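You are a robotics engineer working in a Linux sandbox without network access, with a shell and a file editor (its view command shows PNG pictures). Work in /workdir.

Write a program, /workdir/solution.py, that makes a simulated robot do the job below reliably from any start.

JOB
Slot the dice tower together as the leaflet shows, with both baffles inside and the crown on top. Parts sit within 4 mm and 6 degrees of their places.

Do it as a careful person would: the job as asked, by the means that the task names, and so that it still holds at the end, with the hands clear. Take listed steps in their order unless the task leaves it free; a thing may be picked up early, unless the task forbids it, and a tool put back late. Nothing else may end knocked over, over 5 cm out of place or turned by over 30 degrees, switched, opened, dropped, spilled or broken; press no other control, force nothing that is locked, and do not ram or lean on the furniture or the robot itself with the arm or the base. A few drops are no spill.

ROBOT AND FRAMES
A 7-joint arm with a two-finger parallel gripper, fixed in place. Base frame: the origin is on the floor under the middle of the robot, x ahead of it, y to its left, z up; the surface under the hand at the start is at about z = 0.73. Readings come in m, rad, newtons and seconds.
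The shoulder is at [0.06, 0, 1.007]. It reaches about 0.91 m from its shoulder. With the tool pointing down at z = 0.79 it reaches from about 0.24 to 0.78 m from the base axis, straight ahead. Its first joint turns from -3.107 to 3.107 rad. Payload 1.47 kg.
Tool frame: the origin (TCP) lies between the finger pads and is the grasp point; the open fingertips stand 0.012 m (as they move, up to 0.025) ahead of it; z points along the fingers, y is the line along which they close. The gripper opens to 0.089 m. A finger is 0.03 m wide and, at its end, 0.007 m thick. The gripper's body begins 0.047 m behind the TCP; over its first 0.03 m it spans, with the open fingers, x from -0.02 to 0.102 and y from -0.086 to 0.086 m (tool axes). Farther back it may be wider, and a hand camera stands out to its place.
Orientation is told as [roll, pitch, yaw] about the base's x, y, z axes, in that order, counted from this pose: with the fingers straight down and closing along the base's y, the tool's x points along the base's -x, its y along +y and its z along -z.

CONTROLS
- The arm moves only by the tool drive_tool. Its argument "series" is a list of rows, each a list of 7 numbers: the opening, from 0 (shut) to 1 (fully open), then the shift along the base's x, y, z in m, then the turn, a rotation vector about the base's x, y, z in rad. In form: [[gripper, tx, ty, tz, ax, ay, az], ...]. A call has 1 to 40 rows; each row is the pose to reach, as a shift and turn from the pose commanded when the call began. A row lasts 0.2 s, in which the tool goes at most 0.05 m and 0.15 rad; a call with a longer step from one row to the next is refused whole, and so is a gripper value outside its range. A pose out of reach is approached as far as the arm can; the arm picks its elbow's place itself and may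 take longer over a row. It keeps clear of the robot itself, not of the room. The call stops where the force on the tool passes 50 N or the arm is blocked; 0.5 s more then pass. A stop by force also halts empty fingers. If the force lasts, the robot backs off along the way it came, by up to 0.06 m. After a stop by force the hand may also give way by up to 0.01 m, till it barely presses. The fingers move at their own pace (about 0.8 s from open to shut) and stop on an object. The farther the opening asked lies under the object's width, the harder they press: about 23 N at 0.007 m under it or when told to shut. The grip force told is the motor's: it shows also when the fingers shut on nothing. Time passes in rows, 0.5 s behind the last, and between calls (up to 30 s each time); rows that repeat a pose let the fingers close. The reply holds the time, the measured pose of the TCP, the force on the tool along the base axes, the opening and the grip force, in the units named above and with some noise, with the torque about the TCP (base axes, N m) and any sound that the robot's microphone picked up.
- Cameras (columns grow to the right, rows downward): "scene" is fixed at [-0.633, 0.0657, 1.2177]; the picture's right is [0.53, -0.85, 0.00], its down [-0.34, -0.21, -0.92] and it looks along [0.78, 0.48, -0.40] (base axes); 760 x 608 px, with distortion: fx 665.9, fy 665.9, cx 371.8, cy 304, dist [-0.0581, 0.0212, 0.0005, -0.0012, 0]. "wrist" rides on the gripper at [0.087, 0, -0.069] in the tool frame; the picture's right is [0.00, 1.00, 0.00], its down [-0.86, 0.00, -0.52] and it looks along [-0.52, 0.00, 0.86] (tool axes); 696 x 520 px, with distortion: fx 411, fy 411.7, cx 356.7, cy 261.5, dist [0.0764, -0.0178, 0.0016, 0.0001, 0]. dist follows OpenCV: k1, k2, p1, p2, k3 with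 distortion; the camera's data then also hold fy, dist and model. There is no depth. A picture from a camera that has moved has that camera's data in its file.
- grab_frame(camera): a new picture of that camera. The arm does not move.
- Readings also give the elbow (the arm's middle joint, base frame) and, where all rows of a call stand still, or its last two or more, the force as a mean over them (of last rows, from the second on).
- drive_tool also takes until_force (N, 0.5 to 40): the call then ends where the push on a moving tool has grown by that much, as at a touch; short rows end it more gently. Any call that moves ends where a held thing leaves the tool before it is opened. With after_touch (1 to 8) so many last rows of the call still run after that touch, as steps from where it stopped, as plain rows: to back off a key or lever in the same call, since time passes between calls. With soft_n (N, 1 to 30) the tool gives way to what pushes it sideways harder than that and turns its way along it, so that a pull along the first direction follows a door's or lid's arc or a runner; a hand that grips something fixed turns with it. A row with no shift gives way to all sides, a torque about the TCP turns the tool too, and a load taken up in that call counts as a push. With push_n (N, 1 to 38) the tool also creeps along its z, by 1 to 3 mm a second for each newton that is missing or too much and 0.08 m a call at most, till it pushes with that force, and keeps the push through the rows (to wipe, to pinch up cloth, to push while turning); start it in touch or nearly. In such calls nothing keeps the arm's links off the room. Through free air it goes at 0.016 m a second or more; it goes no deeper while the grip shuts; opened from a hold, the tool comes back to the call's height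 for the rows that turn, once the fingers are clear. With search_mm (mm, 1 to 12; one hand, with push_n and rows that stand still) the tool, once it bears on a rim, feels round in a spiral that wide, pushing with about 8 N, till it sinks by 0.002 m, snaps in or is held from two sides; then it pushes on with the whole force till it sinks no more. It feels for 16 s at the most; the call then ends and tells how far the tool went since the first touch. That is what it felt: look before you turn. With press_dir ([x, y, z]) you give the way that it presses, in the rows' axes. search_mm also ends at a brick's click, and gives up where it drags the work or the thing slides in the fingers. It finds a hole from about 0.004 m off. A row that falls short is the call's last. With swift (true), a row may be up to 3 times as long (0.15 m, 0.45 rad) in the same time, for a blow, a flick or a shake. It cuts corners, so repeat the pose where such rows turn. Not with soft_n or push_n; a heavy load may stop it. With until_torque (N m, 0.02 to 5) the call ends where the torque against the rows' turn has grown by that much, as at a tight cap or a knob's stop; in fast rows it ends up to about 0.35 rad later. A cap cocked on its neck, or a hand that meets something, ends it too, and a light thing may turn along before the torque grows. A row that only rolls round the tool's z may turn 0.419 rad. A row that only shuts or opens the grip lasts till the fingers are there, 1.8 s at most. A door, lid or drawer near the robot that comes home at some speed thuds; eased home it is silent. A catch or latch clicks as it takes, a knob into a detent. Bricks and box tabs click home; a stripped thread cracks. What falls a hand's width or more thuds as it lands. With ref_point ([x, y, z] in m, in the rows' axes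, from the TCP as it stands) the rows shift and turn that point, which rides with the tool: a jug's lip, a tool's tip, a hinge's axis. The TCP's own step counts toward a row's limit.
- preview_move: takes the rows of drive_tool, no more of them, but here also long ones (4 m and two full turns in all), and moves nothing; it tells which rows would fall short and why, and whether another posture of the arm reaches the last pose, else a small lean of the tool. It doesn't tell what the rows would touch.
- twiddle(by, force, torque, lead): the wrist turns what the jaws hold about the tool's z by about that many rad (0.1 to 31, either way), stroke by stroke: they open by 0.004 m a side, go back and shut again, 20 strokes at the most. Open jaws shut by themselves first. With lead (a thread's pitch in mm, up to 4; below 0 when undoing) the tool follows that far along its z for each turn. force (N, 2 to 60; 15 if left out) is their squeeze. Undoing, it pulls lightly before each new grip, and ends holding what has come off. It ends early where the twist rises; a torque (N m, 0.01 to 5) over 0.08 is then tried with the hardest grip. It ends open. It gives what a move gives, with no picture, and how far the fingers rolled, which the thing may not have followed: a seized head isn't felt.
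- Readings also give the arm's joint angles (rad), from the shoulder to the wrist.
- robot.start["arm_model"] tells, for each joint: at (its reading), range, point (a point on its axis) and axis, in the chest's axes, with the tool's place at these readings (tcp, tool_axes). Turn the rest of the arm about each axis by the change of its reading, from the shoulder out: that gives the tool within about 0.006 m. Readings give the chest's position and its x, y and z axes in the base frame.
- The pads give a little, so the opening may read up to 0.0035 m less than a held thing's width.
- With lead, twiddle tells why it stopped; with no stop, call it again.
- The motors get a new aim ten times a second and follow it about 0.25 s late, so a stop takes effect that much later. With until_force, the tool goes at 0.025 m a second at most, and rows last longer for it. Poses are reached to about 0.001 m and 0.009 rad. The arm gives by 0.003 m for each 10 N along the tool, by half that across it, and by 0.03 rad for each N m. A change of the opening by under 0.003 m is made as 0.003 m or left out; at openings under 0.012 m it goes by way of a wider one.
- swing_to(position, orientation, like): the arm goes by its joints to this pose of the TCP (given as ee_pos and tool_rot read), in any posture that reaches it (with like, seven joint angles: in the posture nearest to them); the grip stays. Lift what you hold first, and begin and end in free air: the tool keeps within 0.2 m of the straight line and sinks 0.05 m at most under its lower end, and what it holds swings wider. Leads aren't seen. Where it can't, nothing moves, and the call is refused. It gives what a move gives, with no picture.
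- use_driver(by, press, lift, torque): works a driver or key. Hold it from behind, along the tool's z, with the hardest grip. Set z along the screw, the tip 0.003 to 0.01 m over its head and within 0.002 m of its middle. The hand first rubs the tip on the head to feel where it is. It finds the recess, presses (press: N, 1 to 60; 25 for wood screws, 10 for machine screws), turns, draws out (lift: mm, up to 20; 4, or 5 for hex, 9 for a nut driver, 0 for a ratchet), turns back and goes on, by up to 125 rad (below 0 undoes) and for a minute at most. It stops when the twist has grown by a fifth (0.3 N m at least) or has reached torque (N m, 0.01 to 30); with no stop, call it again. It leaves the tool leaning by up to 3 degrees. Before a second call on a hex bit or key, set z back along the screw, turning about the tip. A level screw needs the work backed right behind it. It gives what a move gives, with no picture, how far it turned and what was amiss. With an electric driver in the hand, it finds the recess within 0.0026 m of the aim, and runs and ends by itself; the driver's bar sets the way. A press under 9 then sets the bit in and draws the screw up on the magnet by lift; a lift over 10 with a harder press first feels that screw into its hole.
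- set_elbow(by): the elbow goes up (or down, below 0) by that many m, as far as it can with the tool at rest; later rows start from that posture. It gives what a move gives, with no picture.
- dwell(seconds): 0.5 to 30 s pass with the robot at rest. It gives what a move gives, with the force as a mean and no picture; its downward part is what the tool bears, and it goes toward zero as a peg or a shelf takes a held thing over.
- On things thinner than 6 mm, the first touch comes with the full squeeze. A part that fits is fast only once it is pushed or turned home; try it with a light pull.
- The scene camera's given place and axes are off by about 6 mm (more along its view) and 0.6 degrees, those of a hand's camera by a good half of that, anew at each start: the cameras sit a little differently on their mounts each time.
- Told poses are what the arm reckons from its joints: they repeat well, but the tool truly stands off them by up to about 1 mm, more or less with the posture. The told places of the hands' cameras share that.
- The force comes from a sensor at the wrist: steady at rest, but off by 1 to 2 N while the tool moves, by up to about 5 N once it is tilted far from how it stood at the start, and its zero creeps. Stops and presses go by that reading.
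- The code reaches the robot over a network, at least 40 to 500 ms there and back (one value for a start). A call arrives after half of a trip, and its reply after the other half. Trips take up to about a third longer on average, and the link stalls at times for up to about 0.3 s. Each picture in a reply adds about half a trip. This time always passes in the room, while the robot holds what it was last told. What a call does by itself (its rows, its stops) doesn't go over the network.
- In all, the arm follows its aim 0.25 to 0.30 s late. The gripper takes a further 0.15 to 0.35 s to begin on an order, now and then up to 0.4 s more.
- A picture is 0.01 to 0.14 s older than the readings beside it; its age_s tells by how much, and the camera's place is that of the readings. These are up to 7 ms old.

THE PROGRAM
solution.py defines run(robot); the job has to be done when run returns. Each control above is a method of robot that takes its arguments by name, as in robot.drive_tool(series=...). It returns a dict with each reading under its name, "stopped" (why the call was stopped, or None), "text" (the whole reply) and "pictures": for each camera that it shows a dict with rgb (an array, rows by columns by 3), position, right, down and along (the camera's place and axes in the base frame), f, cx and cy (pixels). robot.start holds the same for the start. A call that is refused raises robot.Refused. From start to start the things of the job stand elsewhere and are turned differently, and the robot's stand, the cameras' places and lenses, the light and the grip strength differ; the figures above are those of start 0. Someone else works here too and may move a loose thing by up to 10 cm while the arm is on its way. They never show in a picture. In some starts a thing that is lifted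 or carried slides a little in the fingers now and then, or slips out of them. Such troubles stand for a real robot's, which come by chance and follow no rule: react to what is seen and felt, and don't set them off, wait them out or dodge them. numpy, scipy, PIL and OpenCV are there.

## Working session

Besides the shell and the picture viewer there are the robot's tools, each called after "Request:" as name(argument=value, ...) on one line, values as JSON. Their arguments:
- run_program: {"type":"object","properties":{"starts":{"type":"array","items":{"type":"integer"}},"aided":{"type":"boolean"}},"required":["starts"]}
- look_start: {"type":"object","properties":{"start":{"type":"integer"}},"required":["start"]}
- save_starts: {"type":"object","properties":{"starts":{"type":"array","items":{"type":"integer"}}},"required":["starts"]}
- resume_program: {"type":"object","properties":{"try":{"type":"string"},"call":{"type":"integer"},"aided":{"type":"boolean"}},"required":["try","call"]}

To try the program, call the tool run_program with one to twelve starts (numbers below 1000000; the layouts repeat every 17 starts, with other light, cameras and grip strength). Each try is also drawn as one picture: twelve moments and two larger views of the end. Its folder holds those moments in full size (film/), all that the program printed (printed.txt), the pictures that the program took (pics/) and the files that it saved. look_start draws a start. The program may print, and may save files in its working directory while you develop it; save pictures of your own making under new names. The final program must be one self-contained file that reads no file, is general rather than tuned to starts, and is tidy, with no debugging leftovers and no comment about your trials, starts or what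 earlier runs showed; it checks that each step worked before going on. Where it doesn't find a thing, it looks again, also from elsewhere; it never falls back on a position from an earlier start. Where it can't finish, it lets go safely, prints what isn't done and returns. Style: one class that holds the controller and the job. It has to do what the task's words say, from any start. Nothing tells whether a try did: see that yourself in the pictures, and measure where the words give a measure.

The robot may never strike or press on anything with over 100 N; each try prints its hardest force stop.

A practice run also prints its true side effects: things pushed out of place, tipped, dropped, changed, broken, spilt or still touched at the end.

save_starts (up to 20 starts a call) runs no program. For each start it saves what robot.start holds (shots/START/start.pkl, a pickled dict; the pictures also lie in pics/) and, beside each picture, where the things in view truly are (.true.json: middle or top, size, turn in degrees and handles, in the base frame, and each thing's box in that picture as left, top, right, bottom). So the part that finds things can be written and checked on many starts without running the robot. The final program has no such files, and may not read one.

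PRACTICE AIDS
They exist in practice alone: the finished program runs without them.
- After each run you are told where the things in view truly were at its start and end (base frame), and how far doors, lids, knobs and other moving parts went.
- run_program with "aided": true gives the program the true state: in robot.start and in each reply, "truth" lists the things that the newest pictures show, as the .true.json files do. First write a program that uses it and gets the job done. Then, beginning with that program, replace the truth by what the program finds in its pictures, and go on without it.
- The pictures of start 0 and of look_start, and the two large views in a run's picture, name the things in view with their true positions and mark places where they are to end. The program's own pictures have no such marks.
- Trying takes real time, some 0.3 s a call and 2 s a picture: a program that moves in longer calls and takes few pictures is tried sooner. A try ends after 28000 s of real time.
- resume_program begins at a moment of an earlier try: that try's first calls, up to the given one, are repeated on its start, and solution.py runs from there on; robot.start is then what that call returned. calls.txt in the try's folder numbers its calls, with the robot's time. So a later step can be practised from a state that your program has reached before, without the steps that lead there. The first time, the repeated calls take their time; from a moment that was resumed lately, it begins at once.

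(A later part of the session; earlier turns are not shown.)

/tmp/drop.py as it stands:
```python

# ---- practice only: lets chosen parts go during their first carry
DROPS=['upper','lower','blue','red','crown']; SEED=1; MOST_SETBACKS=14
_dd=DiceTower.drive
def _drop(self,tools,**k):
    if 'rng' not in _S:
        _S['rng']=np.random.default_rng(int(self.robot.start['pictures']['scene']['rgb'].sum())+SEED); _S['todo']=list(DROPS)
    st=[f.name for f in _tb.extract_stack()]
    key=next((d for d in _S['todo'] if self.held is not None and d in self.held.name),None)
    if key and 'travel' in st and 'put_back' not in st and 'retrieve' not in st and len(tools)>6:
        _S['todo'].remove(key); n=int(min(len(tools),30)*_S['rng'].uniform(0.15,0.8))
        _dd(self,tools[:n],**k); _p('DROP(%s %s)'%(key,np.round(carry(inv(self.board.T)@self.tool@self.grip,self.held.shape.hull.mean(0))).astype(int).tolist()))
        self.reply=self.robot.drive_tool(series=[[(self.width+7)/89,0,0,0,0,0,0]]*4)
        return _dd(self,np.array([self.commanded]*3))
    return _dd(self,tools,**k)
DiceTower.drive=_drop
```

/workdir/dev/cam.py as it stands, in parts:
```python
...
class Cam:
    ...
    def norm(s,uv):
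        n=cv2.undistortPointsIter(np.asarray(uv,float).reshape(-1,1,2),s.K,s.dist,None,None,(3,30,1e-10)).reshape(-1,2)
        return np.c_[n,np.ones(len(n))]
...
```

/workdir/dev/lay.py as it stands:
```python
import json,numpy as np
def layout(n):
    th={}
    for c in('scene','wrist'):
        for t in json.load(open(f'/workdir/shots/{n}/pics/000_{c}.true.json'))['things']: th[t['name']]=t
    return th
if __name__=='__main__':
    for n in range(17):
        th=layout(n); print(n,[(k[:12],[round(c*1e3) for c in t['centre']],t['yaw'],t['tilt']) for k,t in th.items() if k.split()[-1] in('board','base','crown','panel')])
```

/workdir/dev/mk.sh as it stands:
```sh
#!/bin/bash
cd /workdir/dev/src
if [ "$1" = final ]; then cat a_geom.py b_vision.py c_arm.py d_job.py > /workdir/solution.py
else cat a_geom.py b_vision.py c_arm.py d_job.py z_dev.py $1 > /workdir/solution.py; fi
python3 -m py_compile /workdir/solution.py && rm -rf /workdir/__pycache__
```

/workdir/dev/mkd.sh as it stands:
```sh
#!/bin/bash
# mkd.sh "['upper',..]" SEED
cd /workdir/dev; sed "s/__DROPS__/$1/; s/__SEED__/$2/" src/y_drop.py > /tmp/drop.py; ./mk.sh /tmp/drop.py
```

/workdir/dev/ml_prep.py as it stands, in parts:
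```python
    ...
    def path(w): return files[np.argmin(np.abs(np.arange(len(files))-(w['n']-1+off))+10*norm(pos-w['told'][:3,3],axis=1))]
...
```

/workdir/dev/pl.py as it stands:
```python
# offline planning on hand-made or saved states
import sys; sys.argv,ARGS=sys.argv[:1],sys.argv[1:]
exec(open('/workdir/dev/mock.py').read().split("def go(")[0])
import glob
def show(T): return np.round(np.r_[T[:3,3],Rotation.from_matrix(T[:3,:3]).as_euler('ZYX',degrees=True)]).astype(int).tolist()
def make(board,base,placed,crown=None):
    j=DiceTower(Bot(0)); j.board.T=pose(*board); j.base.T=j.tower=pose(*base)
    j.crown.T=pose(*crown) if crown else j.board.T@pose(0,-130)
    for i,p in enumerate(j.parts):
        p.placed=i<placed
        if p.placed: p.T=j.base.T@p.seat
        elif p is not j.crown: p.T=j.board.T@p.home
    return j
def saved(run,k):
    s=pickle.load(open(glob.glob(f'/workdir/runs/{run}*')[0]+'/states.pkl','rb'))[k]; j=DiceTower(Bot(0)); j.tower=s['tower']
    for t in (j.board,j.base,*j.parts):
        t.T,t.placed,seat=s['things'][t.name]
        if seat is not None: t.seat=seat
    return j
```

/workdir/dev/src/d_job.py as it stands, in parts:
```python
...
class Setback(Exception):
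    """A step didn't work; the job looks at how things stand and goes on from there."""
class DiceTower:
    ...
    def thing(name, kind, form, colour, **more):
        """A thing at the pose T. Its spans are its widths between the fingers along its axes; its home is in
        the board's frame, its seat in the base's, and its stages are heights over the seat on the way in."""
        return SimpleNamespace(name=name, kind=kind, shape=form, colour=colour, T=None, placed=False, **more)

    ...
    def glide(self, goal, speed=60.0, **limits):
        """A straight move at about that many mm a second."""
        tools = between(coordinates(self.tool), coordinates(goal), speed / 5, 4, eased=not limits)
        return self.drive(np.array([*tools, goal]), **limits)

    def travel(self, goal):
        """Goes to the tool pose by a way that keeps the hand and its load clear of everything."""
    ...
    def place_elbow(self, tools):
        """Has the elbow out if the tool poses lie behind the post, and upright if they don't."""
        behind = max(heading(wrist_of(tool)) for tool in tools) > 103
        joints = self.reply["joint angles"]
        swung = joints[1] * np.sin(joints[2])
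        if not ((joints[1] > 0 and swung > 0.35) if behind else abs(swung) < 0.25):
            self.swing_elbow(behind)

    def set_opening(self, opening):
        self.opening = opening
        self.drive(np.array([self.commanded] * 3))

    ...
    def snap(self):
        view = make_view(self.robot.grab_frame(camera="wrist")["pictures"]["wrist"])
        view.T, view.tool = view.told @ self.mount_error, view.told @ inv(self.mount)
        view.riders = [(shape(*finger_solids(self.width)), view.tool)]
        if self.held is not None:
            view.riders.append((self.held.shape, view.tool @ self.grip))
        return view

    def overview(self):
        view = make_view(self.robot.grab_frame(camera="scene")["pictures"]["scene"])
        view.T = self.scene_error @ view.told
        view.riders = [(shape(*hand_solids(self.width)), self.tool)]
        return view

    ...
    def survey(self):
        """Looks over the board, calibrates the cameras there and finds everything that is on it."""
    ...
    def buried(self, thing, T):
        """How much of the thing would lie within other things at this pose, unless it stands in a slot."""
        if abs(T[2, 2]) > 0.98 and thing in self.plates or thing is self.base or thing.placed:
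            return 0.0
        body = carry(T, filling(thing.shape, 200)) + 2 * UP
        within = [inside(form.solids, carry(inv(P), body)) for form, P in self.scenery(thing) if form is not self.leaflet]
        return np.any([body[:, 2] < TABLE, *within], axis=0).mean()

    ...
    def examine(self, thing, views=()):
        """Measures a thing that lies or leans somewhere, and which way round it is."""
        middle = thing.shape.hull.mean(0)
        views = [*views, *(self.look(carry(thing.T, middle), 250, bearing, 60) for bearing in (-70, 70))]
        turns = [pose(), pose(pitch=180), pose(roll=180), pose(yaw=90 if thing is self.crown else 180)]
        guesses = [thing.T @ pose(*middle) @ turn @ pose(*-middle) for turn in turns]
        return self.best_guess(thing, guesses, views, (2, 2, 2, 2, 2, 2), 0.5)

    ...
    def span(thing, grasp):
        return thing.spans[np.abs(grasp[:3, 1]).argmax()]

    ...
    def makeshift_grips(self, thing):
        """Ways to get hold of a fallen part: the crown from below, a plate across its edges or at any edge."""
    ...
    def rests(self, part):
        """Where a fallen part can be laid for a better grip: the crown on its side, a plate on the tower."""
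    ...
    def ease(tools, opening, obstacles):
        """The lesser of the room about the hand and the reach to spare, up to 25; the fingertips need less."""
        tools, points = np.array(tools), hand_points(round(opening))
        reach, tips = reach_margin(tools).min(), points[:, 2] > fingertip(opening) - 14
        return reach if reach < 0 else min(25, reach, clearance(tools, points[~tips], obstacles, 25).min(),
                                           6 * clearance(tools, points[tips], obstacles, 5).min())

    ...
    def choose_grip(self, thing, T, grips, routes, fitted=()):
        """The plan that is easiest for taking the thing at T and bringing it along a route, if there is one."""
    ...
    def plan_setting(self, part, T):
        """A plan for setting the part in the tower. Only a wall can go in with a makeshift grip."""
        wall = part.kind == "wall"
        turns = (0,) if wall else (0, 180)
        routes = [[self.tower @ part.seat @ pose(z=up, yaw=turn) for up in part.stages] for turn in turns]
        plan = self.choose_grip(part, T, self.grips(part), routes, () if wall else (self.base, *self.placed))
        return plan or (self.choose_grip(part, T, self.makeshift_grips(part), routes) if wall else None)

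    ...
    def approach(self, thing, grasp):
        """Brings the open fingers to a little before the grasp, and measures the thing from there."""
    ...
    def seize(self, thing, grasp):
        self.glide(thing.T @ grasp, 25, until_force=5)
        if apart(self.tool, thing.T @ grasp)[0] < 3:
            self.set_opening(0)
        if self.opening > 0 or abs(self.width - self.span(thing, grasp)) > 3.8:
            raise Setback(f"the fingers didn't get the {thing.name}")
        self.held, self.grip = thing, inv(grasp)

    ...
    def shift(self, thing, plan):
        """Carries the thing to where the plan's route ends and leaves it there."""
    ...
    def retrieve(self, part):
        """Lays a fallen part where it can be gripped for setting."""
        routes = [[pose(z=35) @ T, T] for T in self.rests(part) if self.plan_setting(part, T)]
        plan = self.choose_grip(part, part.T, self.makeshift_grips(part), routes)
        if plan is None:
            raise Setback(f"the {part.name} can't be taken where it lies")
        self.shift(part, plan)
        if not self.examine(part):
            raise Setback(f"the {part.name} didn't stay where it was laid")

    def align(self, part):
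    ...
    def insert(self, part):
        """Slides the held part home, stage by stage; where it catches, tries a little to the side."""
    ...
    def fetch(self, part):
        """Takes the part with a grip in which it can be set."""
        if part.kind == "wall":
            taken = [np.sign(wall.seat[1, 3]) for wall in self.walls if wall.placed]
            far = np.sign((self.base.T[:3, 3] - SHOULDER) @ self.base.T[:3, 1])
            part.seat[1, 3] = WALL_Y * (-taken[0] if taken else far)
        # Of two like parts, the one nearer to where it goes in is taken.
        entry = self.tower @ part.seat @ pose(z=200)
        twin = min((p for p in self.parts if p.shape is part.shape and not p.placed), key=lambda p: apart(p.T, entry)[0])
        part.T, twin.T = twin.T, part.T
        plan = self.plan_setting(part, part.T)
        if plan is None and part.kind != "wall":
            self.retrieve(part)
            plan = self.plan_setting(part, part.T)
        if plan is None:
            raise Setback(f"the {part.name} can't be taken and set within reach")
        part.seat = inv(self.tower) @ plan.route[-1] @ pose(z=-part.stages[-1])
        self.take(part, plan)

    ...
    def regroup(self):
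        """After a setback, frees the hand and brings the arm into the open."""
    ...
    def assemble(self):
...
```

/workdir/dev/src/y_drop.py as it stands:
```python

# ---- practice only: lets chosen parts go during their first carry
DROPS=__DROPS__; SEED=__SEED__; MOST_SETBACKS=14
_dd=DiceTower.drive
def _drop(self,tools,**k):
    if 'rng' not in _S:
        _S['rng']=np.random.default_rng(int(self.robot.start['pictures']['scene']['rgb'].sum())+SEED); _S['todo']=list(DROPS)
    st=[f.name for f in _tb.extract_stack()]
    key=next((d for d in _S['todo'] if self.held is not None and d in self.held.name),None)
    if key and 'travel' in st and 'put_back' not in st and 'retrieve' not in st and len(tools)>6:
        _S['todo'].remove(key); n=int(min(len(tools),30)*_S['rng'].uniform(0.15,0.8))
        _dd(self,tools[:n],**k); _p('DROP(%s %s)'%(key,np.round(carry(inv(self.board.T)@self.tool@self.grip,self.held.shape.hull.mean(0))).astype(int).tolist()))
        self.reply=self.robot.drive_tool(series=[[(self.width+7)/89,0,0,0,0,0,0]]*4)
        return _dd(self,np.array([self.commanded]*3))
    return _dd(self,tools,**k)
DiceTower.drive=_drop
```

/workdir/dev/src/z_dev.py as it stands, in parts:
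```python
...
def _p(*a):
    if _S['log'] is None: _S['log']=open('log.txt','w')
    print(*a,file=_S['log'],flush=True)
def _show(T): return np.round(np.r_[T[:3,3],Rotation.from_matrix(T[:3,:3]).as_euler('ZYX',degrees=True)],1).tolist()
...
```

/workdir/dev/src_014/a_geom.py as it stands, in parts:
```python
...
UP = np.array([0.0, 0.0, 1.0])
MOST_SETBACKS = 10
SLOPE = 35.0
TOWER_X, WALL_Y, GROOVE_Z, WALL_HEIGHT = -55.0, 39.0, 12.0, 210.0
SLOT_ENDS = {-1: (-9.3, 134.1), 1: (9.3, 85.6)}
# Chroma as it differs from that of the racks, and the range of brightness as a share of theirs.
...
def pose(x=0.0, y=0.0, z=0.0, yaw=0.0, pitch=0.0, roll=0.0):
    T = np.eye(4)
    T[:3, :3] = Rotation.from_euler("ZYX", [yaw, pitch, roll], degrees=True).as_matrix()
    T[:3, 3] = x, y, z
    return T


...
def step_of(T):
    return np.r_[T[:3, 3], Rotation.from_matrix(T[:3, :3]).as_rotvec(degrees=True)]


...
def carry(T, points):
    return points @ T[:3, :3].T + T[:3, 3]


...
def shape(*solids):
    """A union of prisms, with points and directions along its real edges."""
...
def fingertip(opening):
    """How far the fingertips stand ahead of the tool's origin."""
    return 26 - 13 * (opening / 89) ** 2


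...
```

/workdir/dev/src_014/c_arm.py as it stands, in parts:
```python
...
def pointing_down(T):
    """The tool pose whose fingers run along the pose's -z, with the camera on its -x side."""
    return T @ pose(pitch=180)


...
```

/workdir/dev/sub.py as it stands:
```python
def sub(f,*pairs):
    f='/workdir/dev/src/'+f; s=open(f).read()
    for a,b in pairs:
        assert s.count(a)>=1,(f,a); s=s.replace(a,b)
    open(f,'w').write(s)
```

```bash
cd /workdir/dev; cat mock.py mk2.sh; cat sub.py
```

```text
import sys,pickle,time; sys.path.insert(0,'/workdir/dev')
for f in ('a_geom','b_vision','c_arm','d_job'): exec(compile(open(f'/workdir/dev/src/{f}.py').read(),f,'exec'),globals())
from lay import layout
class Bot:
    def __init__(s,n):
        s.start=pickle.load(open(f'/workdir/shots/{n}/start.pkl','rb')); s.T=told_tool(s.start); s.w=.089; s.rows=0; s.calls=0; s.minreach=99; s.pics=0; s.job=None
        s.M=inv(s.T)@make_view(s.start['pictures']['wrist']).told
    def rep(s): return {'ee_pos':s.T[:3,3]/1e3,'tool_rot':Rotation.from_matrix(s.T[:3,:3]@DOWN).as_euler('xyz'),'width':s.w,'stopped':None,'joint angles':[0]*7,'ft_force':[0,0,0],'wrist_torque':[0,0,0],'text':''}
    def drive_tool(s,series,**k):
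        S=np.array(series); assert len(S)<=40; s.rows+=len(S); s.calls+=1
        P=np.vstack([np.zeros(7),S]); assert norm(np.diff(P[:,1:4],axis=0),axis=1).max()<=.05
        R=Rotation.from_rotvec(P[:,4:]); assert (R[1:]*R[:-1].inv()).magnitude().max()<=.15,(R[1:]*R[:-1].inv()).magnitude().max()
        T=s.T.copy(); T[:3,3]+=S[-1,1:4]*1e3; T[:3,:3]=R[-1].as_matrix()@T[:3,:3]; s.T=T; s.minreach=min(s.minreach,reach_margin(T))
        s.w=S[-1,0]*.089 if S[-1,0]>0 else (.065 if s.w>.06 else .006)
        return s.rep()
    def swing_to(s,**k): s.calls+=1; return s.rep()
    def grab_frame(s,camera):
        if camera=='scene': return {'pictures':s.start['pictures']}
        s.pics+=1; C=s.T@s.M; p=dict(s.start['pictures']['wrist']); p.update(position=C[:3,3]/1e3,right=C[:3,0],down=C[:3,1],along=C[:3,2]); return {'pictures':{'wrist':p}}
def fit(parts,*a,**k): return SimpleNamespace(motion=np.eye(4),share=1,count=500)
def hand_eye(v): return np.eye(4)
def truth(n):
    th=layout(n); P=lambda t,z=739:pose(t['centre'][0]*1e3,t['centre'][1]*1e3,z,t['yaw'])
    B=P(th['green felt board']) if 'green felt board' in th else (P(th['red end panel'])@pose(-215,-10) if 'red end panel' in th else P(th['blue end panel'])@pose(215,-10))
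    return B,(P(th['dice tower base']) if 'dice tower base' in th else B@pose(0,55)),(P(th['tower crown']) if 'tower crown' in th else B@pose(0,-110,0,20))
def go(n,verbose=False,B=None):
    B,Tb,Tc=B or truth(n); bot=Bot(n); job=DiceTower(bot); global best_places
    job.rough_board=lambda:B[:3,3]; best_places=lambda *a:[(1,B)]
    def find(t,v):
        if t.kind in('base','crown'): t.T=Tb if t is job.base else Tc
        return True
    job.locate=find; cg=job.take; G=[]
    def choose(t,p):
        G.append(f'{np.degrees(np.arccos(-p.grasp[2,2])):.0f}/{p.grasp[2,3]:.0f}/{norm(p.out[:3,3]):.0f}'); cg(t,p)
    job.take=choose; t=time.time()
    try: job.assemble(); res='ok'
    except Setback as e:
        res=str(e)+' '+str([p.name for p in job.parts if p.placed][-1:])
        if verbose: raise
    f=lambda T:np.round([*(inv(B)@T)[:2,3],heading((inv(B)@T)[:3,0])]).astype(int).tolist()
    print(n,res,'base',f(Tb),'->',f(job.base.T),'crown',f(Tc),'ease %.0f'%job.building_ease(job.base.T) if res!='ok' else '','leans',*G,'rows',bot.rows,'calls',bot.calls,'pics',bot.pics,'reach %.0f cpu %.0f'%(bot.minreach,time.time()-t),flush=True)
if __name__=='__main__':
    for n in (map(int,sys.argv[1:]) if sys.argv[1:] else range(17)): go(n,len(sys.argv)==2)
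#!/bin/bash
cd /workdir/dev; export OMP_NUM_THREADS=1 OPENBLAS_NUM_THREADS=1
(python3 mock.py 0 1 2 3 4 5 6 7 8 > /tmp/m1 2>&1 & python3 mock.py 9 10 11 12 13 14 15 16 > /tmp/m2 2>&1; wait); cat /tmp/m1 /tmp/m2
def sub(f,*pairs):
    f='/workdir/dev/src/'+f; s=open(f).read()
    for a,b in pairs:
        assert s.count(a)>=1,(f,a); s=s.replace(a,b)
    open(f,'w').write(s)
```

```bash
cd /workdir/dev; cp -r src src_016; cat > /tmp/e1.py <<'EOF'
import sys; sys.path.insert(0,'/workdir/dev')
from sub import sub
sub('d_job.py',
('''        plan = self.choose_grip(part, part.T, self.makeshift_grips(part), routes)
        if plan is None:
            raise Setback(f"the {part.name} can't be taken where it lies")
        self.shift(part, plan)
        if not self.examine(part):
            raise Setback(f"the {part.name} didn't stay where it was laid")
''','''        grips = self.makeshift_grips(part)
        self.shift(part, self.get_at(part, lambda T: self.choose_grip(part, T, grips, routes)))
        if not self.examine(part):
            raise Setback(f"the {part.name} didn't stay where it was laid")

    def get_at(self, part, planner):
        """The planner's plan for the part; a lying plate that has none is first drawn to where it has one."""
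        plan = planner(part.T)
        if plan is None and part in self.plates and abs(part.T[2, 1]) > 0.75:
            self.drag(part, planner)
            plan = planner(part.T) if self.examine(part) else None
        if plan is None:
            raise Setback(f"the {part.name} can't be taken where it lies")
        return plan

    def choose_drag(self, part, planner):
        """A pose in which the shut fingertips touch the plate's middle, and a free level move to make with it."""
        middle, scenery, touches = carry(part.T, part.shape.hull.mean(0)) + 3 * UP, self.scenery(part), []
        for yaw, (pitch, roll) in itertools.product(range(0, 360, 20), DRAG_LEANS):
            tool = pointing_down(pose(*middle, yaw, pitch, roll))
            tool = tool @ pose(*np.sign(tool[2, :2].round(3)) * [15, 7], -fingertip(0))
            if self.ease([tool, tool @ pose(z=-50)], 0, scenery) > 3:
                touches.append((np.hypot(pitch, roll), tool))
        choices, lodged = [], self.buried(part, part.T)
        for length, bearing in itertools.product((30, 60, 100, 150), range(0, 360, 30)):
            if choices and length > choices[0][3] + 30:
                break
            moves = [pose(*pose(yaw=bearing)[:3, 0] * step) for step in np.linspace(10, length, length // 10)]
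            if any(self.buried(part, move @ part.T) > lodged for move in moves):
                continue
            ways = [(self.ease([tool, moves[len(moves) // 2] @ tool, moves[-1] @ tool], 0, scenery), lean, tool)
                    for lean, tool in touches]
            ways = [(lean + 250 / ease, tool) for ease, lean, tool in ways if ease > 3]
            plan = planner(moves[-1] @ part.T) if ways else None
            if plan is not None:
                cost, tool = min(ways, key=lambda way: way[0])
                choices.append((cost + plan.cost + length / 4, tool, moves[-1], length))
        if not choices:
            raise Setback(f"the {part.name} can't be drawn out of where it lies")
        return min(choices, key=lambda choice: choice[0])[1:3]

    def drag(self, part, planner):
        touch, move = self.choose_drag(part, planner)
        self.place_elbow([touch, move @ touch])
        self.set_opening(0)
        self.travel(touch @ pose(z=-50))
        self.glide(pose(z=4) @ touch, 40)
        self.glide(pose(z=-6) @ touch, 8, until_force=4)
        self.glide(move @ self.tool, 15, push_n=6, press_dir=[0, 0, -1])
        self.glide(pose(z=20) @ self.tool, 30)
        part.T = move @ part.T
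'''),
('''        plan = self.plan_setting(part, part.T)
        if plan is None and part.kind != "wall":
            self.retrieve(part)
            plan = self.plan_setting(part, part.T)
        if plan is None:
            raise Setback(f"the {part.name} can't be taken and set within reach")
''','''        plan = self.plan_setting(part, part.T)
        if plan is None:
            if part.kind != "wall":
                self.retrieve(part)
            plan = self.get_at(part, lambda T: self.plan_setting(part, T))
'''),
('''        self.glide(thing.T @ grasp, 25, until_force=5)
''','''        # Across a wall's width the open fingers only just fit, as far as their pads give.
        self.glide(thing.T @ grasp, 25, until_force=5 if self.span(thing, grasp) < 89 else 30)
'''))
sub('a_geom.py',('SLOPE = 35.0\n','SLOPE = 35.0\nDRAG_LEANS = ((0, 0), (20, 0), (-20, 0), (40, 0), (-40, 0), (0, 20), (0, -20), (0, 40), (0, -40))\n'))
EOF
python3 /tmp/e1.py
cat > p3.py <<'EOF'
exec(open('/workdir/dev/pl.py').read())
rng=np.random.default_rng(int(ARGS[0]))
L=[((393.2,449,738.7,-45),(378.9,414.1,739,-30.9),(288,290,739,-145)),((11,595,739,0),(23.7,619.9,739,180),(12,455,739,27)),((31.3,571.5,738.8,-2.6),(49.1,610.4,739.1,177.8),(0,437,739,138)),((55,455,739,-1),(71,523,739,164),(114,326,739,49))]
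for b,t,c in L[int(ARGS[0])::2]:
  for i in map(int,ARGS[1:]):
    j=make(b,t,i,c); p=j.parts[i]; t0=time.time()
    if p.kind=='wall': planner=lambda T:j.plan_setting(p,T); routes=[]
    else:
        routes=[[pose(z=35)@T,T] for T in j.rests(p) if j.plan_setting(p,T)]; G=j.makeshift_grips(p)
        planner=lambda T:j.choose_grip(p,T,G,routes)
    res=[]
    while len(res)<12:
        x,y=rng.choice([-1,1])*rng.uniform(60,290),rng.uniform(-170,150)
        T=j.board.T@pose(x,y,3,rng.uniform(0,360),roll=rng.choice([90,-90]))@pose(*-p.shape.hull.mean(0))
        if j.buried(p,T)>0:
            T=pose(z=16)@T
            if j.buried(p,T)>0 or not(160<abs(x)<270 and -150<y<90): continue
        plan=planner(T); p.T=T
        if plan: res.append('%d'%plan.cost); continue
        t1=time.time()
        try:
            touch,move=j.choose_drag(p,planner); res.append('drag%d/lean%d/%ds'%(norm(move[:3,3]),np.degrees(np.arccos(-touch[2,2])),time.time()-t1))
        except Setback: res.append('NO(%d,%d,%d)%ds'%(x,y,T[2,3]-739,time.time()-t1))
    print(b[:2],p.name[:5],len(routes),'routes',*res,'%.0fs'%(time.time()-t0),flush=True)
EOF
export OMP_NUM_THREADS=1 OPENBLAS_NUM_THREADS=1; (timeout 560 python3 p3.py 0 2 0 > /tmp/o0 2>&1 & timeout 560 python3 p3.py 1 2 0 > /tmp/o1 2>&1; wait); cat /tmp/o0 /tmp/o1
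```

```text
(393.2, 449) upper 12 routes drag60/lean20/15s 33 43 55 131 60 drag60/lean39/8s 65 drag60/lean20/9s drag60/lean19/3s drag30/lean20/5s drag30/lean0/23s 73s
(393.2, 449) first 0 routes NO(102,111,2)13s NO(-135,131,2)24s NO(171,149,2)10s NO(-198,82,18)13s NO(-105,127,2)23s NO(95,147,2)26s NO(128,142,2)20s NO(-126,139,2)20s NO(-236,-144,18)0s NO(60,114,2)27s NO(-96,148,2)25s NO(-128,144,2)22s 243s
(31.3, 571.5) upper 6 routes NO(117,120,2)1s 113 70 73 33 39 drag30/lean0/2s 79 73 55 52 47 10s
(31.3, 571.5) first 0 routes NO(245,-126,18)0s NO(-126,144,2)7s drag60/lean0/1s NO(97,-143,2)2s NO(-245,54,18)0s NO(-162,-142,18)2s NO(-250,77,18)3s drag60/lean0/4s drag100/lean19/2s NO(-165,35,18)8s NO(-265,-1,18)0s NO(230,137,2)1s 50s
(11, 595) upper 6 routes drag60/lean39/2s drag60/lean40/6s NO(-248,48,19)0s NO(-253,62,19)0s NO(94,138,3)1s drag60/lean0/16s drag60/lean19/4s 39 55 33 NO(-254,130,3)1s 33 41s
(11, 595) first 0 routes NO(-245,81,19)2s NO(-160,21,19)7s NO(-263,71,19)5s NO(-261,74,19)6s NO(261,-107,19)18s NO(-211,59,19)0s NO(270,147,3)1s NO(-193,87,19)2s NO(-241,78,19)2s NO(-221,71,19)0s drag100/lean20/2s NO(-220,57,19)0s 64s
(55, 455) upper 10 routes 33 68 122 57 36 42 33 33 33 33 107 63 8s
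(55, 455) first 0 routes NO(-170,49,19)0s NO(268,-142,19)20s NO(260,53,19)0s drag60/lean20/6s drag100/lean0/3s NO(-191,-123,19)0s NO(-75,-120,3)8s NO(-254,42,19)6s NO(-94,-149,3)3s NO(-261,46,19)6s NO(265,-117,19)22s NO(-245,80,19)9s 106s
```

```bash
cd /workdir/dev; sed "s/__DROPS__/['first']/; s/__SEED__/1/" src/y_drop.py > /tmp/drop.py; cat >> /tmp/drop.py <<'EOF'
def _main(self):
    try: self.assemble()
    except Setback as e: print(e)
    self.setbacks=1; self.regroup(); self.survey()
    wall=min(self.walls,key=lambda w:abs(w.T[2,2])); _p('WALL',_show(wall.T))
    grips=[(c,g) for c,g in self.makeshift_grips(wall) if self.span(wall,g)==90]
    plan=self.choose_grip(wall,wall.T,grips,[[pose(z=40)@wall.T]])
    _p('PLAN',plan and _show(plan.grasp))
    self.place_elbow([wall.T@plan.grasp]); self.approach(wall,plan.grasp)
    goal=wall.T@plan.grasp
    self.glide(goal,25,until_force=3); self.snap()
    for f in (8,8,8,8):
        self.glide(goal,4,until_force=f); self.reply=self.robot.dwell(seconds=0.5); _p('   left',step_of(inv(self.tool)@goal).round(1).tolist())
    self.snap(); self.set_opening(0); self.glide(pose(z=40)@self.tool,20); self.snap(); self.overview()
DiceTower.main=_main
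EOF
./mk.sh /tmp/drop.py; echo ok
```

```text
ok
```

Request:
run_program(starts=[25,29], aided=true)

```text
start 25: the program ran to its end; ended at 311 s after 93 calls; force stops 0; side effects: none; picture: runs/017_start25/film.png
truly, at the start (base frame, m): dice tower base middle [0.083, 0.525, 0.772], turned 107.0 degrees; slotted side wall middle [-0.157, 0.575, 0.844], turned 0.0 degrees; slotted side wall middle [0.273, 0.575, 0.844], turned 0.0 degrees; yellow baffle middle [-0.157, 0.393, 0.76], turned 0.0 degrees; yellow baffle middle [0.273, 0.393, 0.76], turned 0.0 degrees; blue end panel middle [-0.157, 0.505, 0.832], turned 0.0 degrees; red end panel middle [0.273, 0.505, 0.806], turned 0.0 degrees; tower crown middle [0.063, 0.323, 0.755], turned 19.0 degrees; green felt board middle [0.058, 0.495, 0.742], turned 0.0 degrees
truly, at the end (base frame, m): dice tower base middle [0.074, 0.519, 0.772], turned 166.0 degrees; slotted side wall middle [-0.157, 0.575, 0.844], turned 0.0 degrees; slotted side wall middle [0.062, 0.662, 0.742], turned 90.0 degrees; yellow baffle middle [-0.157, 0.393, 0.76], turned 0.0 degrees; yellow baffle middle [0.273, 0.393, 0.76], turned 0.0 degrees; blue end panel middle [-0.157, 0.505, 0.832], turned 0.0 degrees; red end panel middle [0.273, 0.505, 0.806], turned 0.0 degrees; tower crown middle [0.063, 0.323, 0.755], turned 19.0 degrees; dice tower leaflet middle [0.17, 0.808, 0.863], turned 1.0 degrees; green felt board middle [0.058, 0.495, 0.742], turned 0.0 degrees; blue card deck middle [0.458, 0.58, 0.739], turned 4.0 degrees
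truly, parts that move: red mailer left inner wall turns from 90 (shut) to 0 (open) degrees: 0 at the start, 0 to 0 on the way, 0 at the end; red mailer left lid wing turns from 90 (shut) to 0 (open) degrees: 0 at the start, 0 to 0 on the way, 0 at the end; red mailer left wall top turns from 90 (shut) to 0 (open) degrees: 0 at the start, 0 to 0 on the way, 0 at the end; red mailer left back ear turns from 90 (shut) to 0 (open) degrees: 0 at the start, 0 to 0 on the way, 0 at the end; red mailer left outer wall turns from 90 (shut) to 0 (open) degrees: -0 at the start, -0 to -0 on the way, -0 at the end
the first side wall slipped out of the fingers

                             ^^^^^^^^^^
AttributeError: 'NoneType' object has no attribute 'grasp'

cpu 98 calls 93 pics 34

start 29: the program ran to its end; ended at 318 s after 91 calls; force stops 0; side effects: none; picture: runs/017_start29/film.png
truly, at the start (base frame, m): dice tower base middle [0.031, 0.626, 0.772], turned -3.0 degrees; slotted side wall middle [-0.183, 0.661, 0.844], turned -3.0 degrees; slotted side wall middle [0.247, 0.641, 0.844], turned -3.0 degrees; yellow baffle middle [-0.191, 0.479, 0.76], turned -3.0 degrees; yellow baffle middle [0.238, 0.459, 0.76], turned -3.0 degrees; blue end panel middle [-0.186, 0.591, 0.832], turned -3.0 degrees; red end panel middle [0.244, 0.571, 0.806], turned -3.0 degrees; tower crown middle [-0.001, 0.437, 0.755], turned 138.0 degrees; green felt board middle [0.028, 0.571, 0.742], turned -3.0 degrees
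truly, at the end (base frame, m): dice tower base middle [0.048, 0.61, 0.772], turned 177.0 degrees; slotted side wall middle [-0.183, 0.661, 0.844], turned -3.0 degrees; slotted side wall middle [0.233, 0.75, 0.741], turned -58.0 degrees; yellow baffle middle [-0.191, 0.479, 0.76], turned -3.0 degrees; yellow baffle middle [0.238, 0.459, 0.76], turned -3.0 degrees; blue end panel middle [-0.186, 0.591, 0.832], turned -3.0 degrees; red end panel middle [0.244, 0.571, 0.806], turned -3.0 degrees; tower crown middle [-0.001, 0.437, 0.755], turned 138.0 degrees; blue card deck middle [0.408, 0.68, 0.739], turned 4.0 degrees; red mailer left inner wall middle [0.427, 0.502, 0.731], turned to 0.0 degrees (shut 90.0, open 0.0); dice tower leaflet middle [0.045, 0.904, 0.863], turned 5.0 degrees; green felt board middle [0.028, 0.571, 0.742], turned -3.0 degrees; mailer leaflet middle [0.633, 0.923, 0.863], turned 0.0 degrees
truly, parts that move: red mailer left inner wall turns from 90 (shut) to 0 (open) degrees: 0 at the start, 0 to 0 on the way, 0 at the end; red mailer left wall top turns from 90 (shut) to 0 (open) degrees: 0 at the start, 0 to 0 on the way, 0 at the end; red mailer left outer wall turns from 90 (shut) to 0 (open) degrees: -0 at the start, -0 to -0 on the way, -0 at the end; red mailer left back ear turns from 90 (shut) to 0 (open) degrees: 0 at the start, 0 to 0 on the way, 0 at the end; red mailer left lid wing turns from 90 (shut) to 0 (open) degrees: 0 at the start, 0 to 0 on the way, 0 at the end; red mailer left front ear turns from 90 (shut) to 0 (open) degrees: -0 at the start, -0 to -0 on the way, -0 at the end; red mailer lid turns from 90 (shut) to 0 (open) degrees: -0 at the start, -0 to -0 on the way, -0 at the end; red mailer tuck flap turns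 from 90 (shut) to 0 (open) degrees: -0 at the start, -0 to -0 on the way, -0 at the end
the first side wall slipped out of the fingers

                             ^^^^^^^^^^
AttributeError: 'NoneType' object has no attribute 'grasp'

cpu 102 calls 91 pics 34
```

View /workdir/runs/017_start25/film.png

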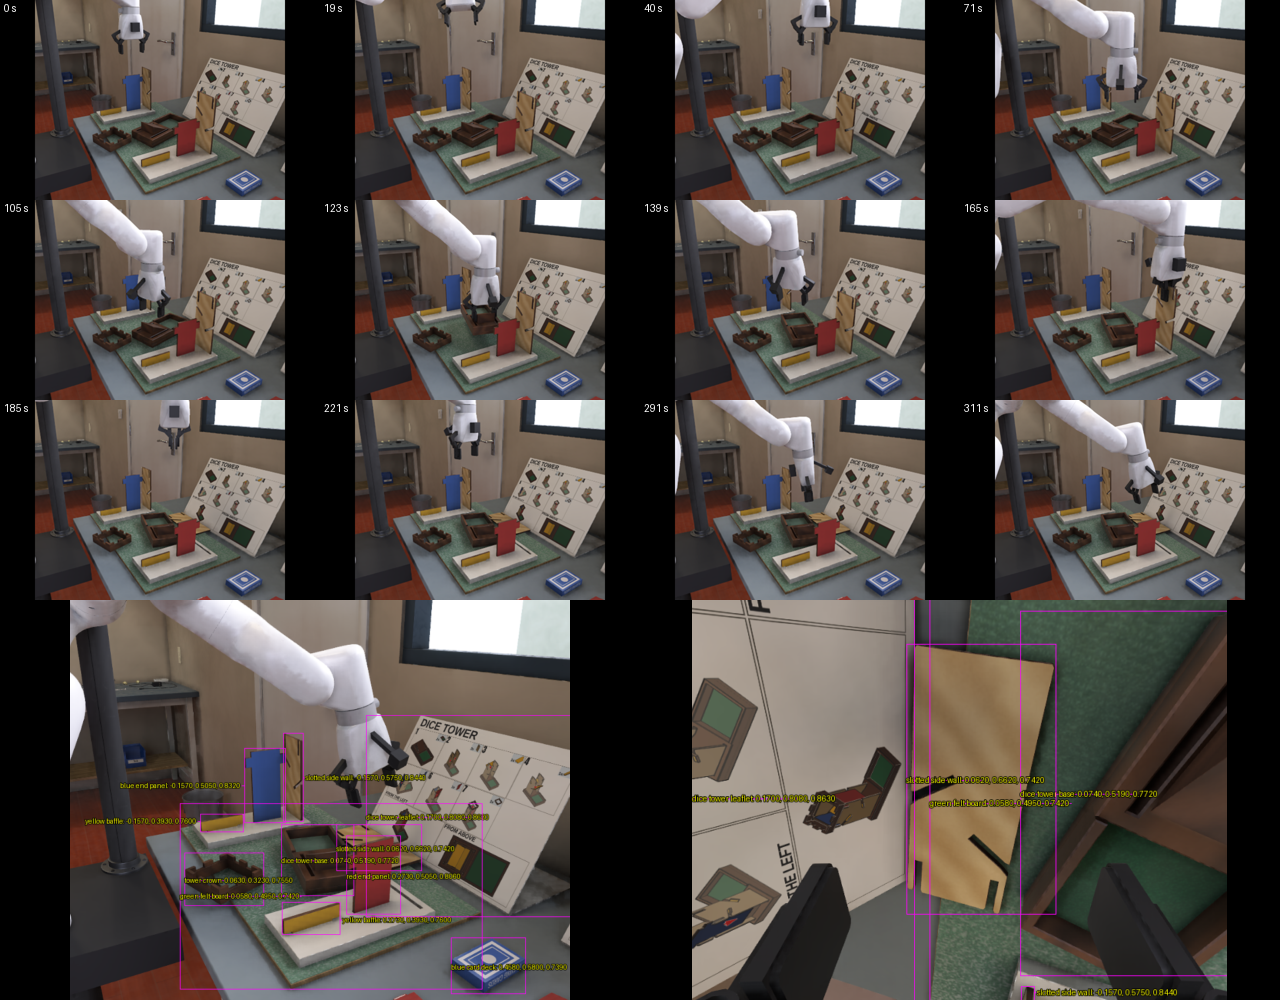

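```bash
cd /workdir/dev; for r in 017_start25 017_start29; do grep -n "DROP\|WALL\|PLAN\|SETBACK\|guess .*wall" ../runs/$r/log.txt | cut -c1-200; done; grep -n "" ../runs/017_start25/calls.txt | tail -50 | cut -c1-100 | head -22
```

```text
27:     guess first side wall fit43.. 85 -> [-157.3, 573.9, 948.6, -0.1, -0.1, 0.0]
28:     guess second side wall fit45.. 80 -> [273.3, 573.9, 948.6, 0.2, 0.1, 0.1]
88:DROP(first [141, 106, 183])
91:!! SETBACK the first side wall slipped out of the fingers
121:     guess first side wall fit131.. 23 -> None
123:     guess first side wall fit133.. 82 82 28 64 82 22 24 82 19 28 -> [-43.9, 661.4, 741.6, 90.0, 0.4, -90.2]
128:     guess first side wall fit153.. 77 45 45 57 -> [-44.0, 661.4, 741.6, 90.0, 0.4, -90.2]
129:     guess second side wall fit161.. 81 -> [-156.4, 573.9, 949.5, 0.1, 0.2, 0.2]
138:WALL [-44.0, 661.4, 741.6, 90.0, 0.4, -90.2]
139:PLAN None
28:     guess first side wall fit43.. 82 -> [-182.5, 661.5, 948.3, -2.8, 0.1, 0.1]
29:     guess second side wall fit45.. 83 -> [247.4, 641.2, 948.9, -2.6, -0.0, 0.2]
89:DROP(first [109, 90, 190])
92:!! SETBACK the first side wall slipped out of the fingers
119:     guess first side wall fit131.. 28 -> None
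121:     guess first side wall fit133.. 81 61 40 44 81 48 40 20 81 51 -> [321.9, 806.3, 736.3, -57.7, -4.3, -92.6]
127:     guess first side wall fit153.. 75 38 40 58 -> [322.5, 806.9, 735.8, -57.7, -4.2, -92.6]
128:     guess second side wall fit161.. 86 -> [-182.6, 661.4, 948.3, -2.7, 0.0, 0.1]
137:WALL [322.5, 806.9, 735.8, -57.7, -4.2, -92.6]
138:PLAN None
44:44 138.7 s drive_tool
45:45 138.8 s grab_frame
46:46 143.9 s drive_tool
47:47 144.1 s grab_frame
48:48 147.1 s drive_tool
49:49 154.9 s drive_tool
50:50 155.1 s grab_frame
51:51 156.6 s drive_tool
52:52 160.0 s drive_tool
53:53 161.9 s drive_tool
54:54 164.6 s drive_tool
55:55 164.8 s grab_frame
56:56 165.1 s grab_frame
57:57 174.7 s drive_tool
58:58 176.6 s drive_tool
59:59 178.5 s drive_tool
60:60 180.3 s drive_tool
61:61 183.4 s drive_tool
62:62 185.3 s drive_tool
63:63 186.5 s swing_to
64:64 188.6 s drive_tool
65:65 196.9 s drive_tool
```

```bash
cd /workdir/dev; ./mkd.sh "['upper','lower','blue','red','crown']" 0
```

```text
(no output)
```

Request:
run_program(starts=[27,29,30,33], aided=true)

```text
start 27: the program ran to its end; ended at 2044 s after 576 calls; force stops 0; side effects: dt crown on the floor; picture: runs/018_start27/film.png
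truly, at the start (base frame, m): dice tower base middle [0.43, 0.489, 0.772], turned -45.0 degrees; slotted side wall middle [0.296, 0.659, 0.844], turned -45.0 degrees; slotted side wall middle [0.6, 0.355, 0.844], turned -45.0 degrees; yellow baffle middle [0.167, 0.53, 0.76], turned -45.0 degrees; yellow baffle middle [0.471, 0.226, 0.76], turned -45.0 degrees; blue end panel middle [0.246, 0.61, 0.832], turned -45.0 degrees; red end panel middle [0.55, 0.305, 0.806], turned -45.0 degrees; tower crown middle [0.288, 0.29, 0.754], turned -145.0 degrees; red mailer left inner wall middle [0.621, 0.089, 0.731], turned to 0.0 degrees (shut 90.0, open 0.0); green felt board middle [0.391, 0.45, 0.742], turned -45.0 degrees; red mailer left wall top middle [0.647, 0.063, 0.731], turned to 0.0 degrees (shut 90.0, open 0.0)
truly, at the end (base frame, m): dice tower base middle [0.326, 0.35, 0.772], turned -56.0 degrees; slotted side wall middle [0.327, 0.417, 0.856], turned -56.0 degrees; slotted side wall middle [0.262, 0.373, 0.856], turned -56.0 degrees; yellow baffle middle [0.288, 0.405, 0.887], turned -56.0 degrees; yellow baffle middle [0.301, 0.385, 0.839], turned 124.0 degrees; blue end panel middle [0.208, 0.556, 0.797], turned -71.0 degrees; red end panel middle [0.432, 0.178, 0.806], turned -71.0 degrees
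truly, parts that move: red mailer left inner wall turns from 90 (shut) to 0 (open) degrees: 0 at the start, 0 to 0 on the way, 0 at the end; red mailer left wall top turns from 90 (shut) to 0 (open) degrees: 0 at the start, 0 to 0 on the way, 0 at the end; red mailer left lid wing turns from 90 (shut) to 0 (open) degrees: 0 at the start, 0 to 0 on the way, 0 at the end; red mailer left back ear turns from 90 (shut) to 0 (open) degrees: 0 at the start, 0 to 0 on the way, 0 at the end; red mailer left outer wall turns from 90 (shut) to 0 (open) degrees: -0 at the start, -0 to -0 on the way, -0 at the end; red mailer left front ear turns from 90 (shut) to 0 (open) degrees: -0 at the start, -0 to -0 on the way, -0 at the end
Setback: the upper baffle slipped out of the fingers
Setback: the lower baffle slipped out of the fingers
Setback: the blue end panel slipped out of the fingers
Setback: the crown wasn't found
Setback: the crown wasn't found
Setback: the crown wasn't found
Setback: the crown wasn't found
Setback: the crown wasn't found
Setback: the crown wasn't found
Setback: the crown wasn't found
Setback: the crown wasn't found
Setback: the crown wasn't found
Setback: the crown wasn't found
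Setback: the crown wasn't found
Not done: the blue end panel isn't set; the red end panel isn't set; the crown isn't set
cpu 697 calls 576 pics 197

start 29: the program ran to its end; ended at 1832 s after 521 calls; force stops 0; side effects: none; picture: runs/018_start29/film.png
truly, at the start (base frame, m): dice tower base middle [0.031, 0.626, 0.772], turned -3.0 degrees; slotted side wall middle [-0.183, 0.661, 0.844], turned -3.0 degrees; slotted side wall middle [0.247, 0.641, 0.844], turned -3.0 degrees; yellow baffle middle [-0.191, 0.479, 0.76], turned -3.0 degrees; yellow baffle middle [0.238, 0.459, 0.76], turned -3.0 degrees; blue end panel middle [-0.186, 0.591, 0.832], turned -3.0 degrees; red end panel middle [0.244, 0.571, 0.806], turned -3.0 degrees; tower crown middle [-0.001, 0.437, 0.755], turned 138.0 degrees; green felt board middle [0.028, 0.571, 0.742], turned -3.0 degrees
truly, at the end (base frame, m): dice tower base middle [0.048, 0.61, 0.772], turned 177.0 degrees; slotted side wall middle [0.101, 0.569, 0.856], turned 177.0 degrees; slotted side wall middle [0.105, 0.646, 0.856], turned 177.0 degrees; yellow baffle middle [-0.191, 0.479, 0.76], turned -3.0 degrees; yellow baffle middle [0.213, 0.475, 0.776], turned 65.0 degrees; blue end panel middle [-0.186, 0.591, 0.832], turned -3.0 degrees; red end panel middle [0.244, 0.571, 0.806], turned -3.0 degrees; tower crown middle [-0.001, 0.437, 0.755], turned 138.0 degrees; green felt board middle [0.029, 0.571, 0.742], turned -3.0 degrees; dice tower leaflet middle [0.046, 0.899, 0.863], turned 4.0 degrees
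truly, parts that move: red mailer left inner wall turns from 90 (shut) to 0 (open) degrees: 0 at the start, 0 to 0 on the way, 0 at the end; red mailer left wall top turns from 90 (shut) to 0 (open) degrees: 0 at the start, 0 to 0 on the way, 0 at the end; red mailer left outer wall turns from 90 (shut) to 0 (open) degrees: -0 at the start, -0 to -0 on the way, -0 at the end; red mailer left back ear turns from 90 (shut) to 0 (open) degrees: 0 at the start, 0 to 0 on the way, 0 at the end; red mailer left lid wing turns from 90 (shut) to 0 (open) degrees: 0 at the start, 0 to 0 on the way, 0 at the end; red mailer left front ear turns from 90 (shut) to 0 (open) degrees: -0 at the start, -0 to -0 on the way, -0 at the end
Setback: the upper baffle slipped out of the fingers
Setback: the upper baffle can't be taken where it lies
Setback: the upper baffle can't be taken where it lies
Setback: the upper baffle can't be taken where it lies
Setback: the upper baffle can't be taken where it lies
Setback: the upper baffle can't be taken where it lies
Setback: the upper baffle can't be taken where it lies
Setback: the upper baffle can't be taken where it lies
Setback: the upper baffle can't be taken where it lies
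Setback: the upper baffle can't be taken where it lies
Setback: the upper baffle can't be taken where it lies
Setback: the upper baffle can't be taken where it lies
Setback: the upper baffle can't be taken where it lies
Setback: the upper baffle can't be taken where it lies
Not done: the upper baffle isn't set; the lower baffle isn't set; the blue end panel isn't set; the red end panel isn't set; the crown isn't set
cpu 613 calls 521 pics 184

start 30: the program ran to its end; ended at 2440 s after 710 calls; force stops 0; side effects: none; picture: runs/018_start30/film.png
truly, at the start (base frame, m): dice tower base middle [0.008, 0.65, 0.772], turned 0.0 degrees; slotted side wall middle [-0.207, 0.675, 0.844], turned 0.0 degrees; slotted side wall middle [0.223, 0.675, 0.844], turned 0.0 degrees; yellow baffle middle [-0.207, 0.493, 0.76], turned 0.0 degrees; yellow baffle middle [0.223, 0.493, 0.76], turned 0.0 degrees; blue end panel middle [-0.207, 0.605, 0.832], turned 0.0 degrees; red end panel middle [0.223, 0.605, 0.806], turned 0.0 degrees; tower crown middle [0.011, 0.456, 0.755], turned 26.0 degrees; red mailer left inner wall middle [0.427, 0.502, 0.731], turned to 0.0 degrees (shut 90.0, open 0.0); red mailer left front ear middle [0.512, 0.411, 0.731], turned to -0.0 degrees (shut 90.0, open 0.0); red mailer left wall top middle [0.463, 0.502, 0.731], turned to 0.0 degrees (shut 90.0, open 0.0); red mailer left outer wall middle [0.501, 0.502, 0.731], turned to -0.0 degrees (shut 90.0, open 0.0)
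truly, at the end (base frame, m): dice tower base middle [0.022, 0.62, 0.772], turned -180.0 degrees; slotted side wall middle [0.076, 0.58, 0.856], turned -180.0 degrees; slotted side wall middle [0.076, 0.659, 0.856], turned -180.0 degrees; yellow baffle middle [0.064, 0.62, 0.839], turned 0.0 degrees; yellow baffle middle [0.088, 0.62, 0.887], turned 180.0 degrees; blue end panel middle [-0.041, 0.726, 0.8], turned 0.0 degrees; red end panel middle [0.223, 0.605, 0.806], turned 0.0 degrees; tower crown middle [0.011, 0.456, 0.755], turned 26.0 degrees; green felt board middle [0.008, 0.595, 0.742], turned 0.0 degrees
truly, parts that move: red mailer left inner wall turns from 90 (shut) to 0 (open) degrees: 0 at the start, 0 to 0 on the way, 0 at the end; red mailer left front ear turns from 90 (shut) to 0 (open) degrees: -0 at the start, -0 to -0 on the way, -0 at the end; red mailer left wall top turns from 90 (shut) to 0 (open) degrees: 0 at the start, 0 to 0 on the way, 0 at the end; red mailer left outer wall turns from 90 (shut) to 0 (open) degrees: -0 at the start, -0 to -0 on the way, -0 at the end; red mailer left back ear turns from 90 (shut) to 0 (open) degrees: 0 at the start, 0 to 0 on the way, 0 at the end; red mailer left lid wing turns from 90 (shut) to 0 (open) degrees: 0 at the start, 0 to 0 on the way, 0 at the end
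Setback: the upper baffle slipped out of the fingers
Setback: the lower baffle slipped out of the fingers
Setback: the lower baffle can't be taken where it lies
Setback: the lower baffle can't be taken where it lies
Setback: the fingers didn't get the lower baffle
Setback: the blue end panel slipped out of the fingers
Setback: the blue end panel can't be taken where it lies
Setback: the blue end panel can't be taken where it lies
Setback: the blue end panel can't be taken where it lies
Setback: the blue end panel can't be taken where it lies
Setback: the blue end panel can't be taken where it lies
Setback: the blue end panel can't be taken where it lies
Setback: the blue end panel can't be taken where it lies
Setback: the blue end panel can't be taken where it lies
Not done: the blue end panel isn't set; the red end panel isn't set; the crown isn't set
cpu 707 calls 710 pics 237

start 33: the program ran to its end; ended at 2222 s after 649 calls; force stops 0; side effects: none; picture: runs/018_start33/film.png
truly, at the start (base frame, m): dice tower base middle [0.013, 0.531, 0.772], turned 0.0 degrees; slotted side wall middle [-0.202, 0.555, 0.844], turned 0.0 degrees; slotted side wall middle [0.228, 0.556, 0.844], turned 0.0 degrees; yellow baffle middle [-0.202, 0.373, 0.76], turned 0.0 degrees; yellow baffle middle [0.228, 0.374, 0.76], turned 0.0 degrees; blue end panel middle [-0.202, 0.485, 0.832], turned 0.0 degrees; red end panel middle [0.228, 0.486, 0.806], turned 0.0 degrees; tower crown middle [-0.033, 0.395, 0.755], turned -96.0 degrees; red mailer left inner wall middle [0.426, 0.402, 0.731], turned to 0.0 degrees (shut 90.0, open 0.0); red mailer left wall top middle [0.463, 0.402, 0.731], turned to 0.0 degrees (shut 90.0, open 0.0); red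 mailer left outer wall middle [0.501, 0.402, 0.731], turned to -0.0 degrees (shut 90.0, open 0.0); red mailer left front ear middle [0.512, 0.311, 0.731], turned to -0.0 degrees (shut 90.0, open 0.0); red mailer left back ear middle [0.512, 0.494, 0.731], turned to 0.0 degrees (shut 90.0, open 0.0); blue card deck middle [0.408, 0.58, 0.739], turned 4.0 degrees; red mailer middle [0.633, 0.403, 0.731], turned 0.0 degrees; red mailer front wall middle [0.633, 0.31, 0.731], turned to 0.0 degrees (shut 90.0, open 0.0)
truly, at the end (base frame, m): dice tower base middle [0.032, 0.546, 0.772], turned 166.0 degrees; slotted side wall middle [0.076, 0.495, 0.856], turned 166.0 degrees; slotted side wall middle [0.094, 0.571, 0.856], turned 166.0 degrees; yellow baffle middle [-0.078, 0.476, 0.742], turned -107.0 degrees; yellow baffle middle [0.097, 0.531, 0.887], turned 166.0 degrees; blue end panel middle [-0.202, 0.485, 0.832], turned 0.0 degrees; red end panel middle [0.228, 0.486, 0.806], turned 0.0 degrees; tower crown middle [-0.032, 0.395, 0.755], turned -96.0 degrees; dice tower leaflet middle [0.018, 0.786, 0.863], turned 2.0 degrees; green felt board middle [0.013, 0.476, 0.742], turned 0.0 degrees
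truly, parts that move: red mailer left inner wall turns from 90 (shut) to 0 (open) degrees: 0 at the start, 0 to 0 on the way, 0 at the end; red mailer left wall top turns from 90 (shut) to 0 (open) degrees: 0 at the start, 0 to 0 on the way, 0 at the end; red mailer left outer wall turns from 90 (shut) to 0 (open) degrees: -0 at the start, -0 to -0 on the way, -0 at the end; red mailer left front ear turns from 90 (shut) to 0 (open) degrees: -0 at the start, -0 to -0 on the way, -0 at the end; red mailer left back ear turns from 90 (shut) to 0 (open) degrees: 0 at the start, 0 to 0 on the way, 0 at the end; red mailer front wall turns from 90 (shut) to 0 (open) degrees: 0 at the start, 0 to 0 on the way, 0 at the end; red mailer left lid wing turns from 90 (shut) to 0 (open) degrees: 0 at the start, 0 to 0 on the way, 0 at the end
Setback: the base slipped out of the fingers
Setback: the upper baffle slipped out of the fingers
Setback: the upper baffle slipped out of the fingers
Setback: the upper baffle can't be taken where it lies
Setback: the lower baffle slipped out of the fingers
Setback: the lower baffle can't be drawn out of where it lies
Setback: the lower baffle can't be drawn out of where it lies
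Setback: the lower baffle can't be drawn out of where it lies
Setback: the lower baffle can't be drawn out of where it lies
Setback: the lower baffle can't be drawn out of where it lies
Setback: the lower baffle can't be drawn out of where it lies
Setback: the lower baffle can't be drawn out of where it lies
Setback: the lower baffle can't be drawn out of where it lies
Setback: the lower baffle can't be drawn out of where it lies
Not done: the lower baffle isn't set; the blue end panel isn't set; the red end panel isn't set; the crown isn't set
cpu 702 calls 649 pics 215
```

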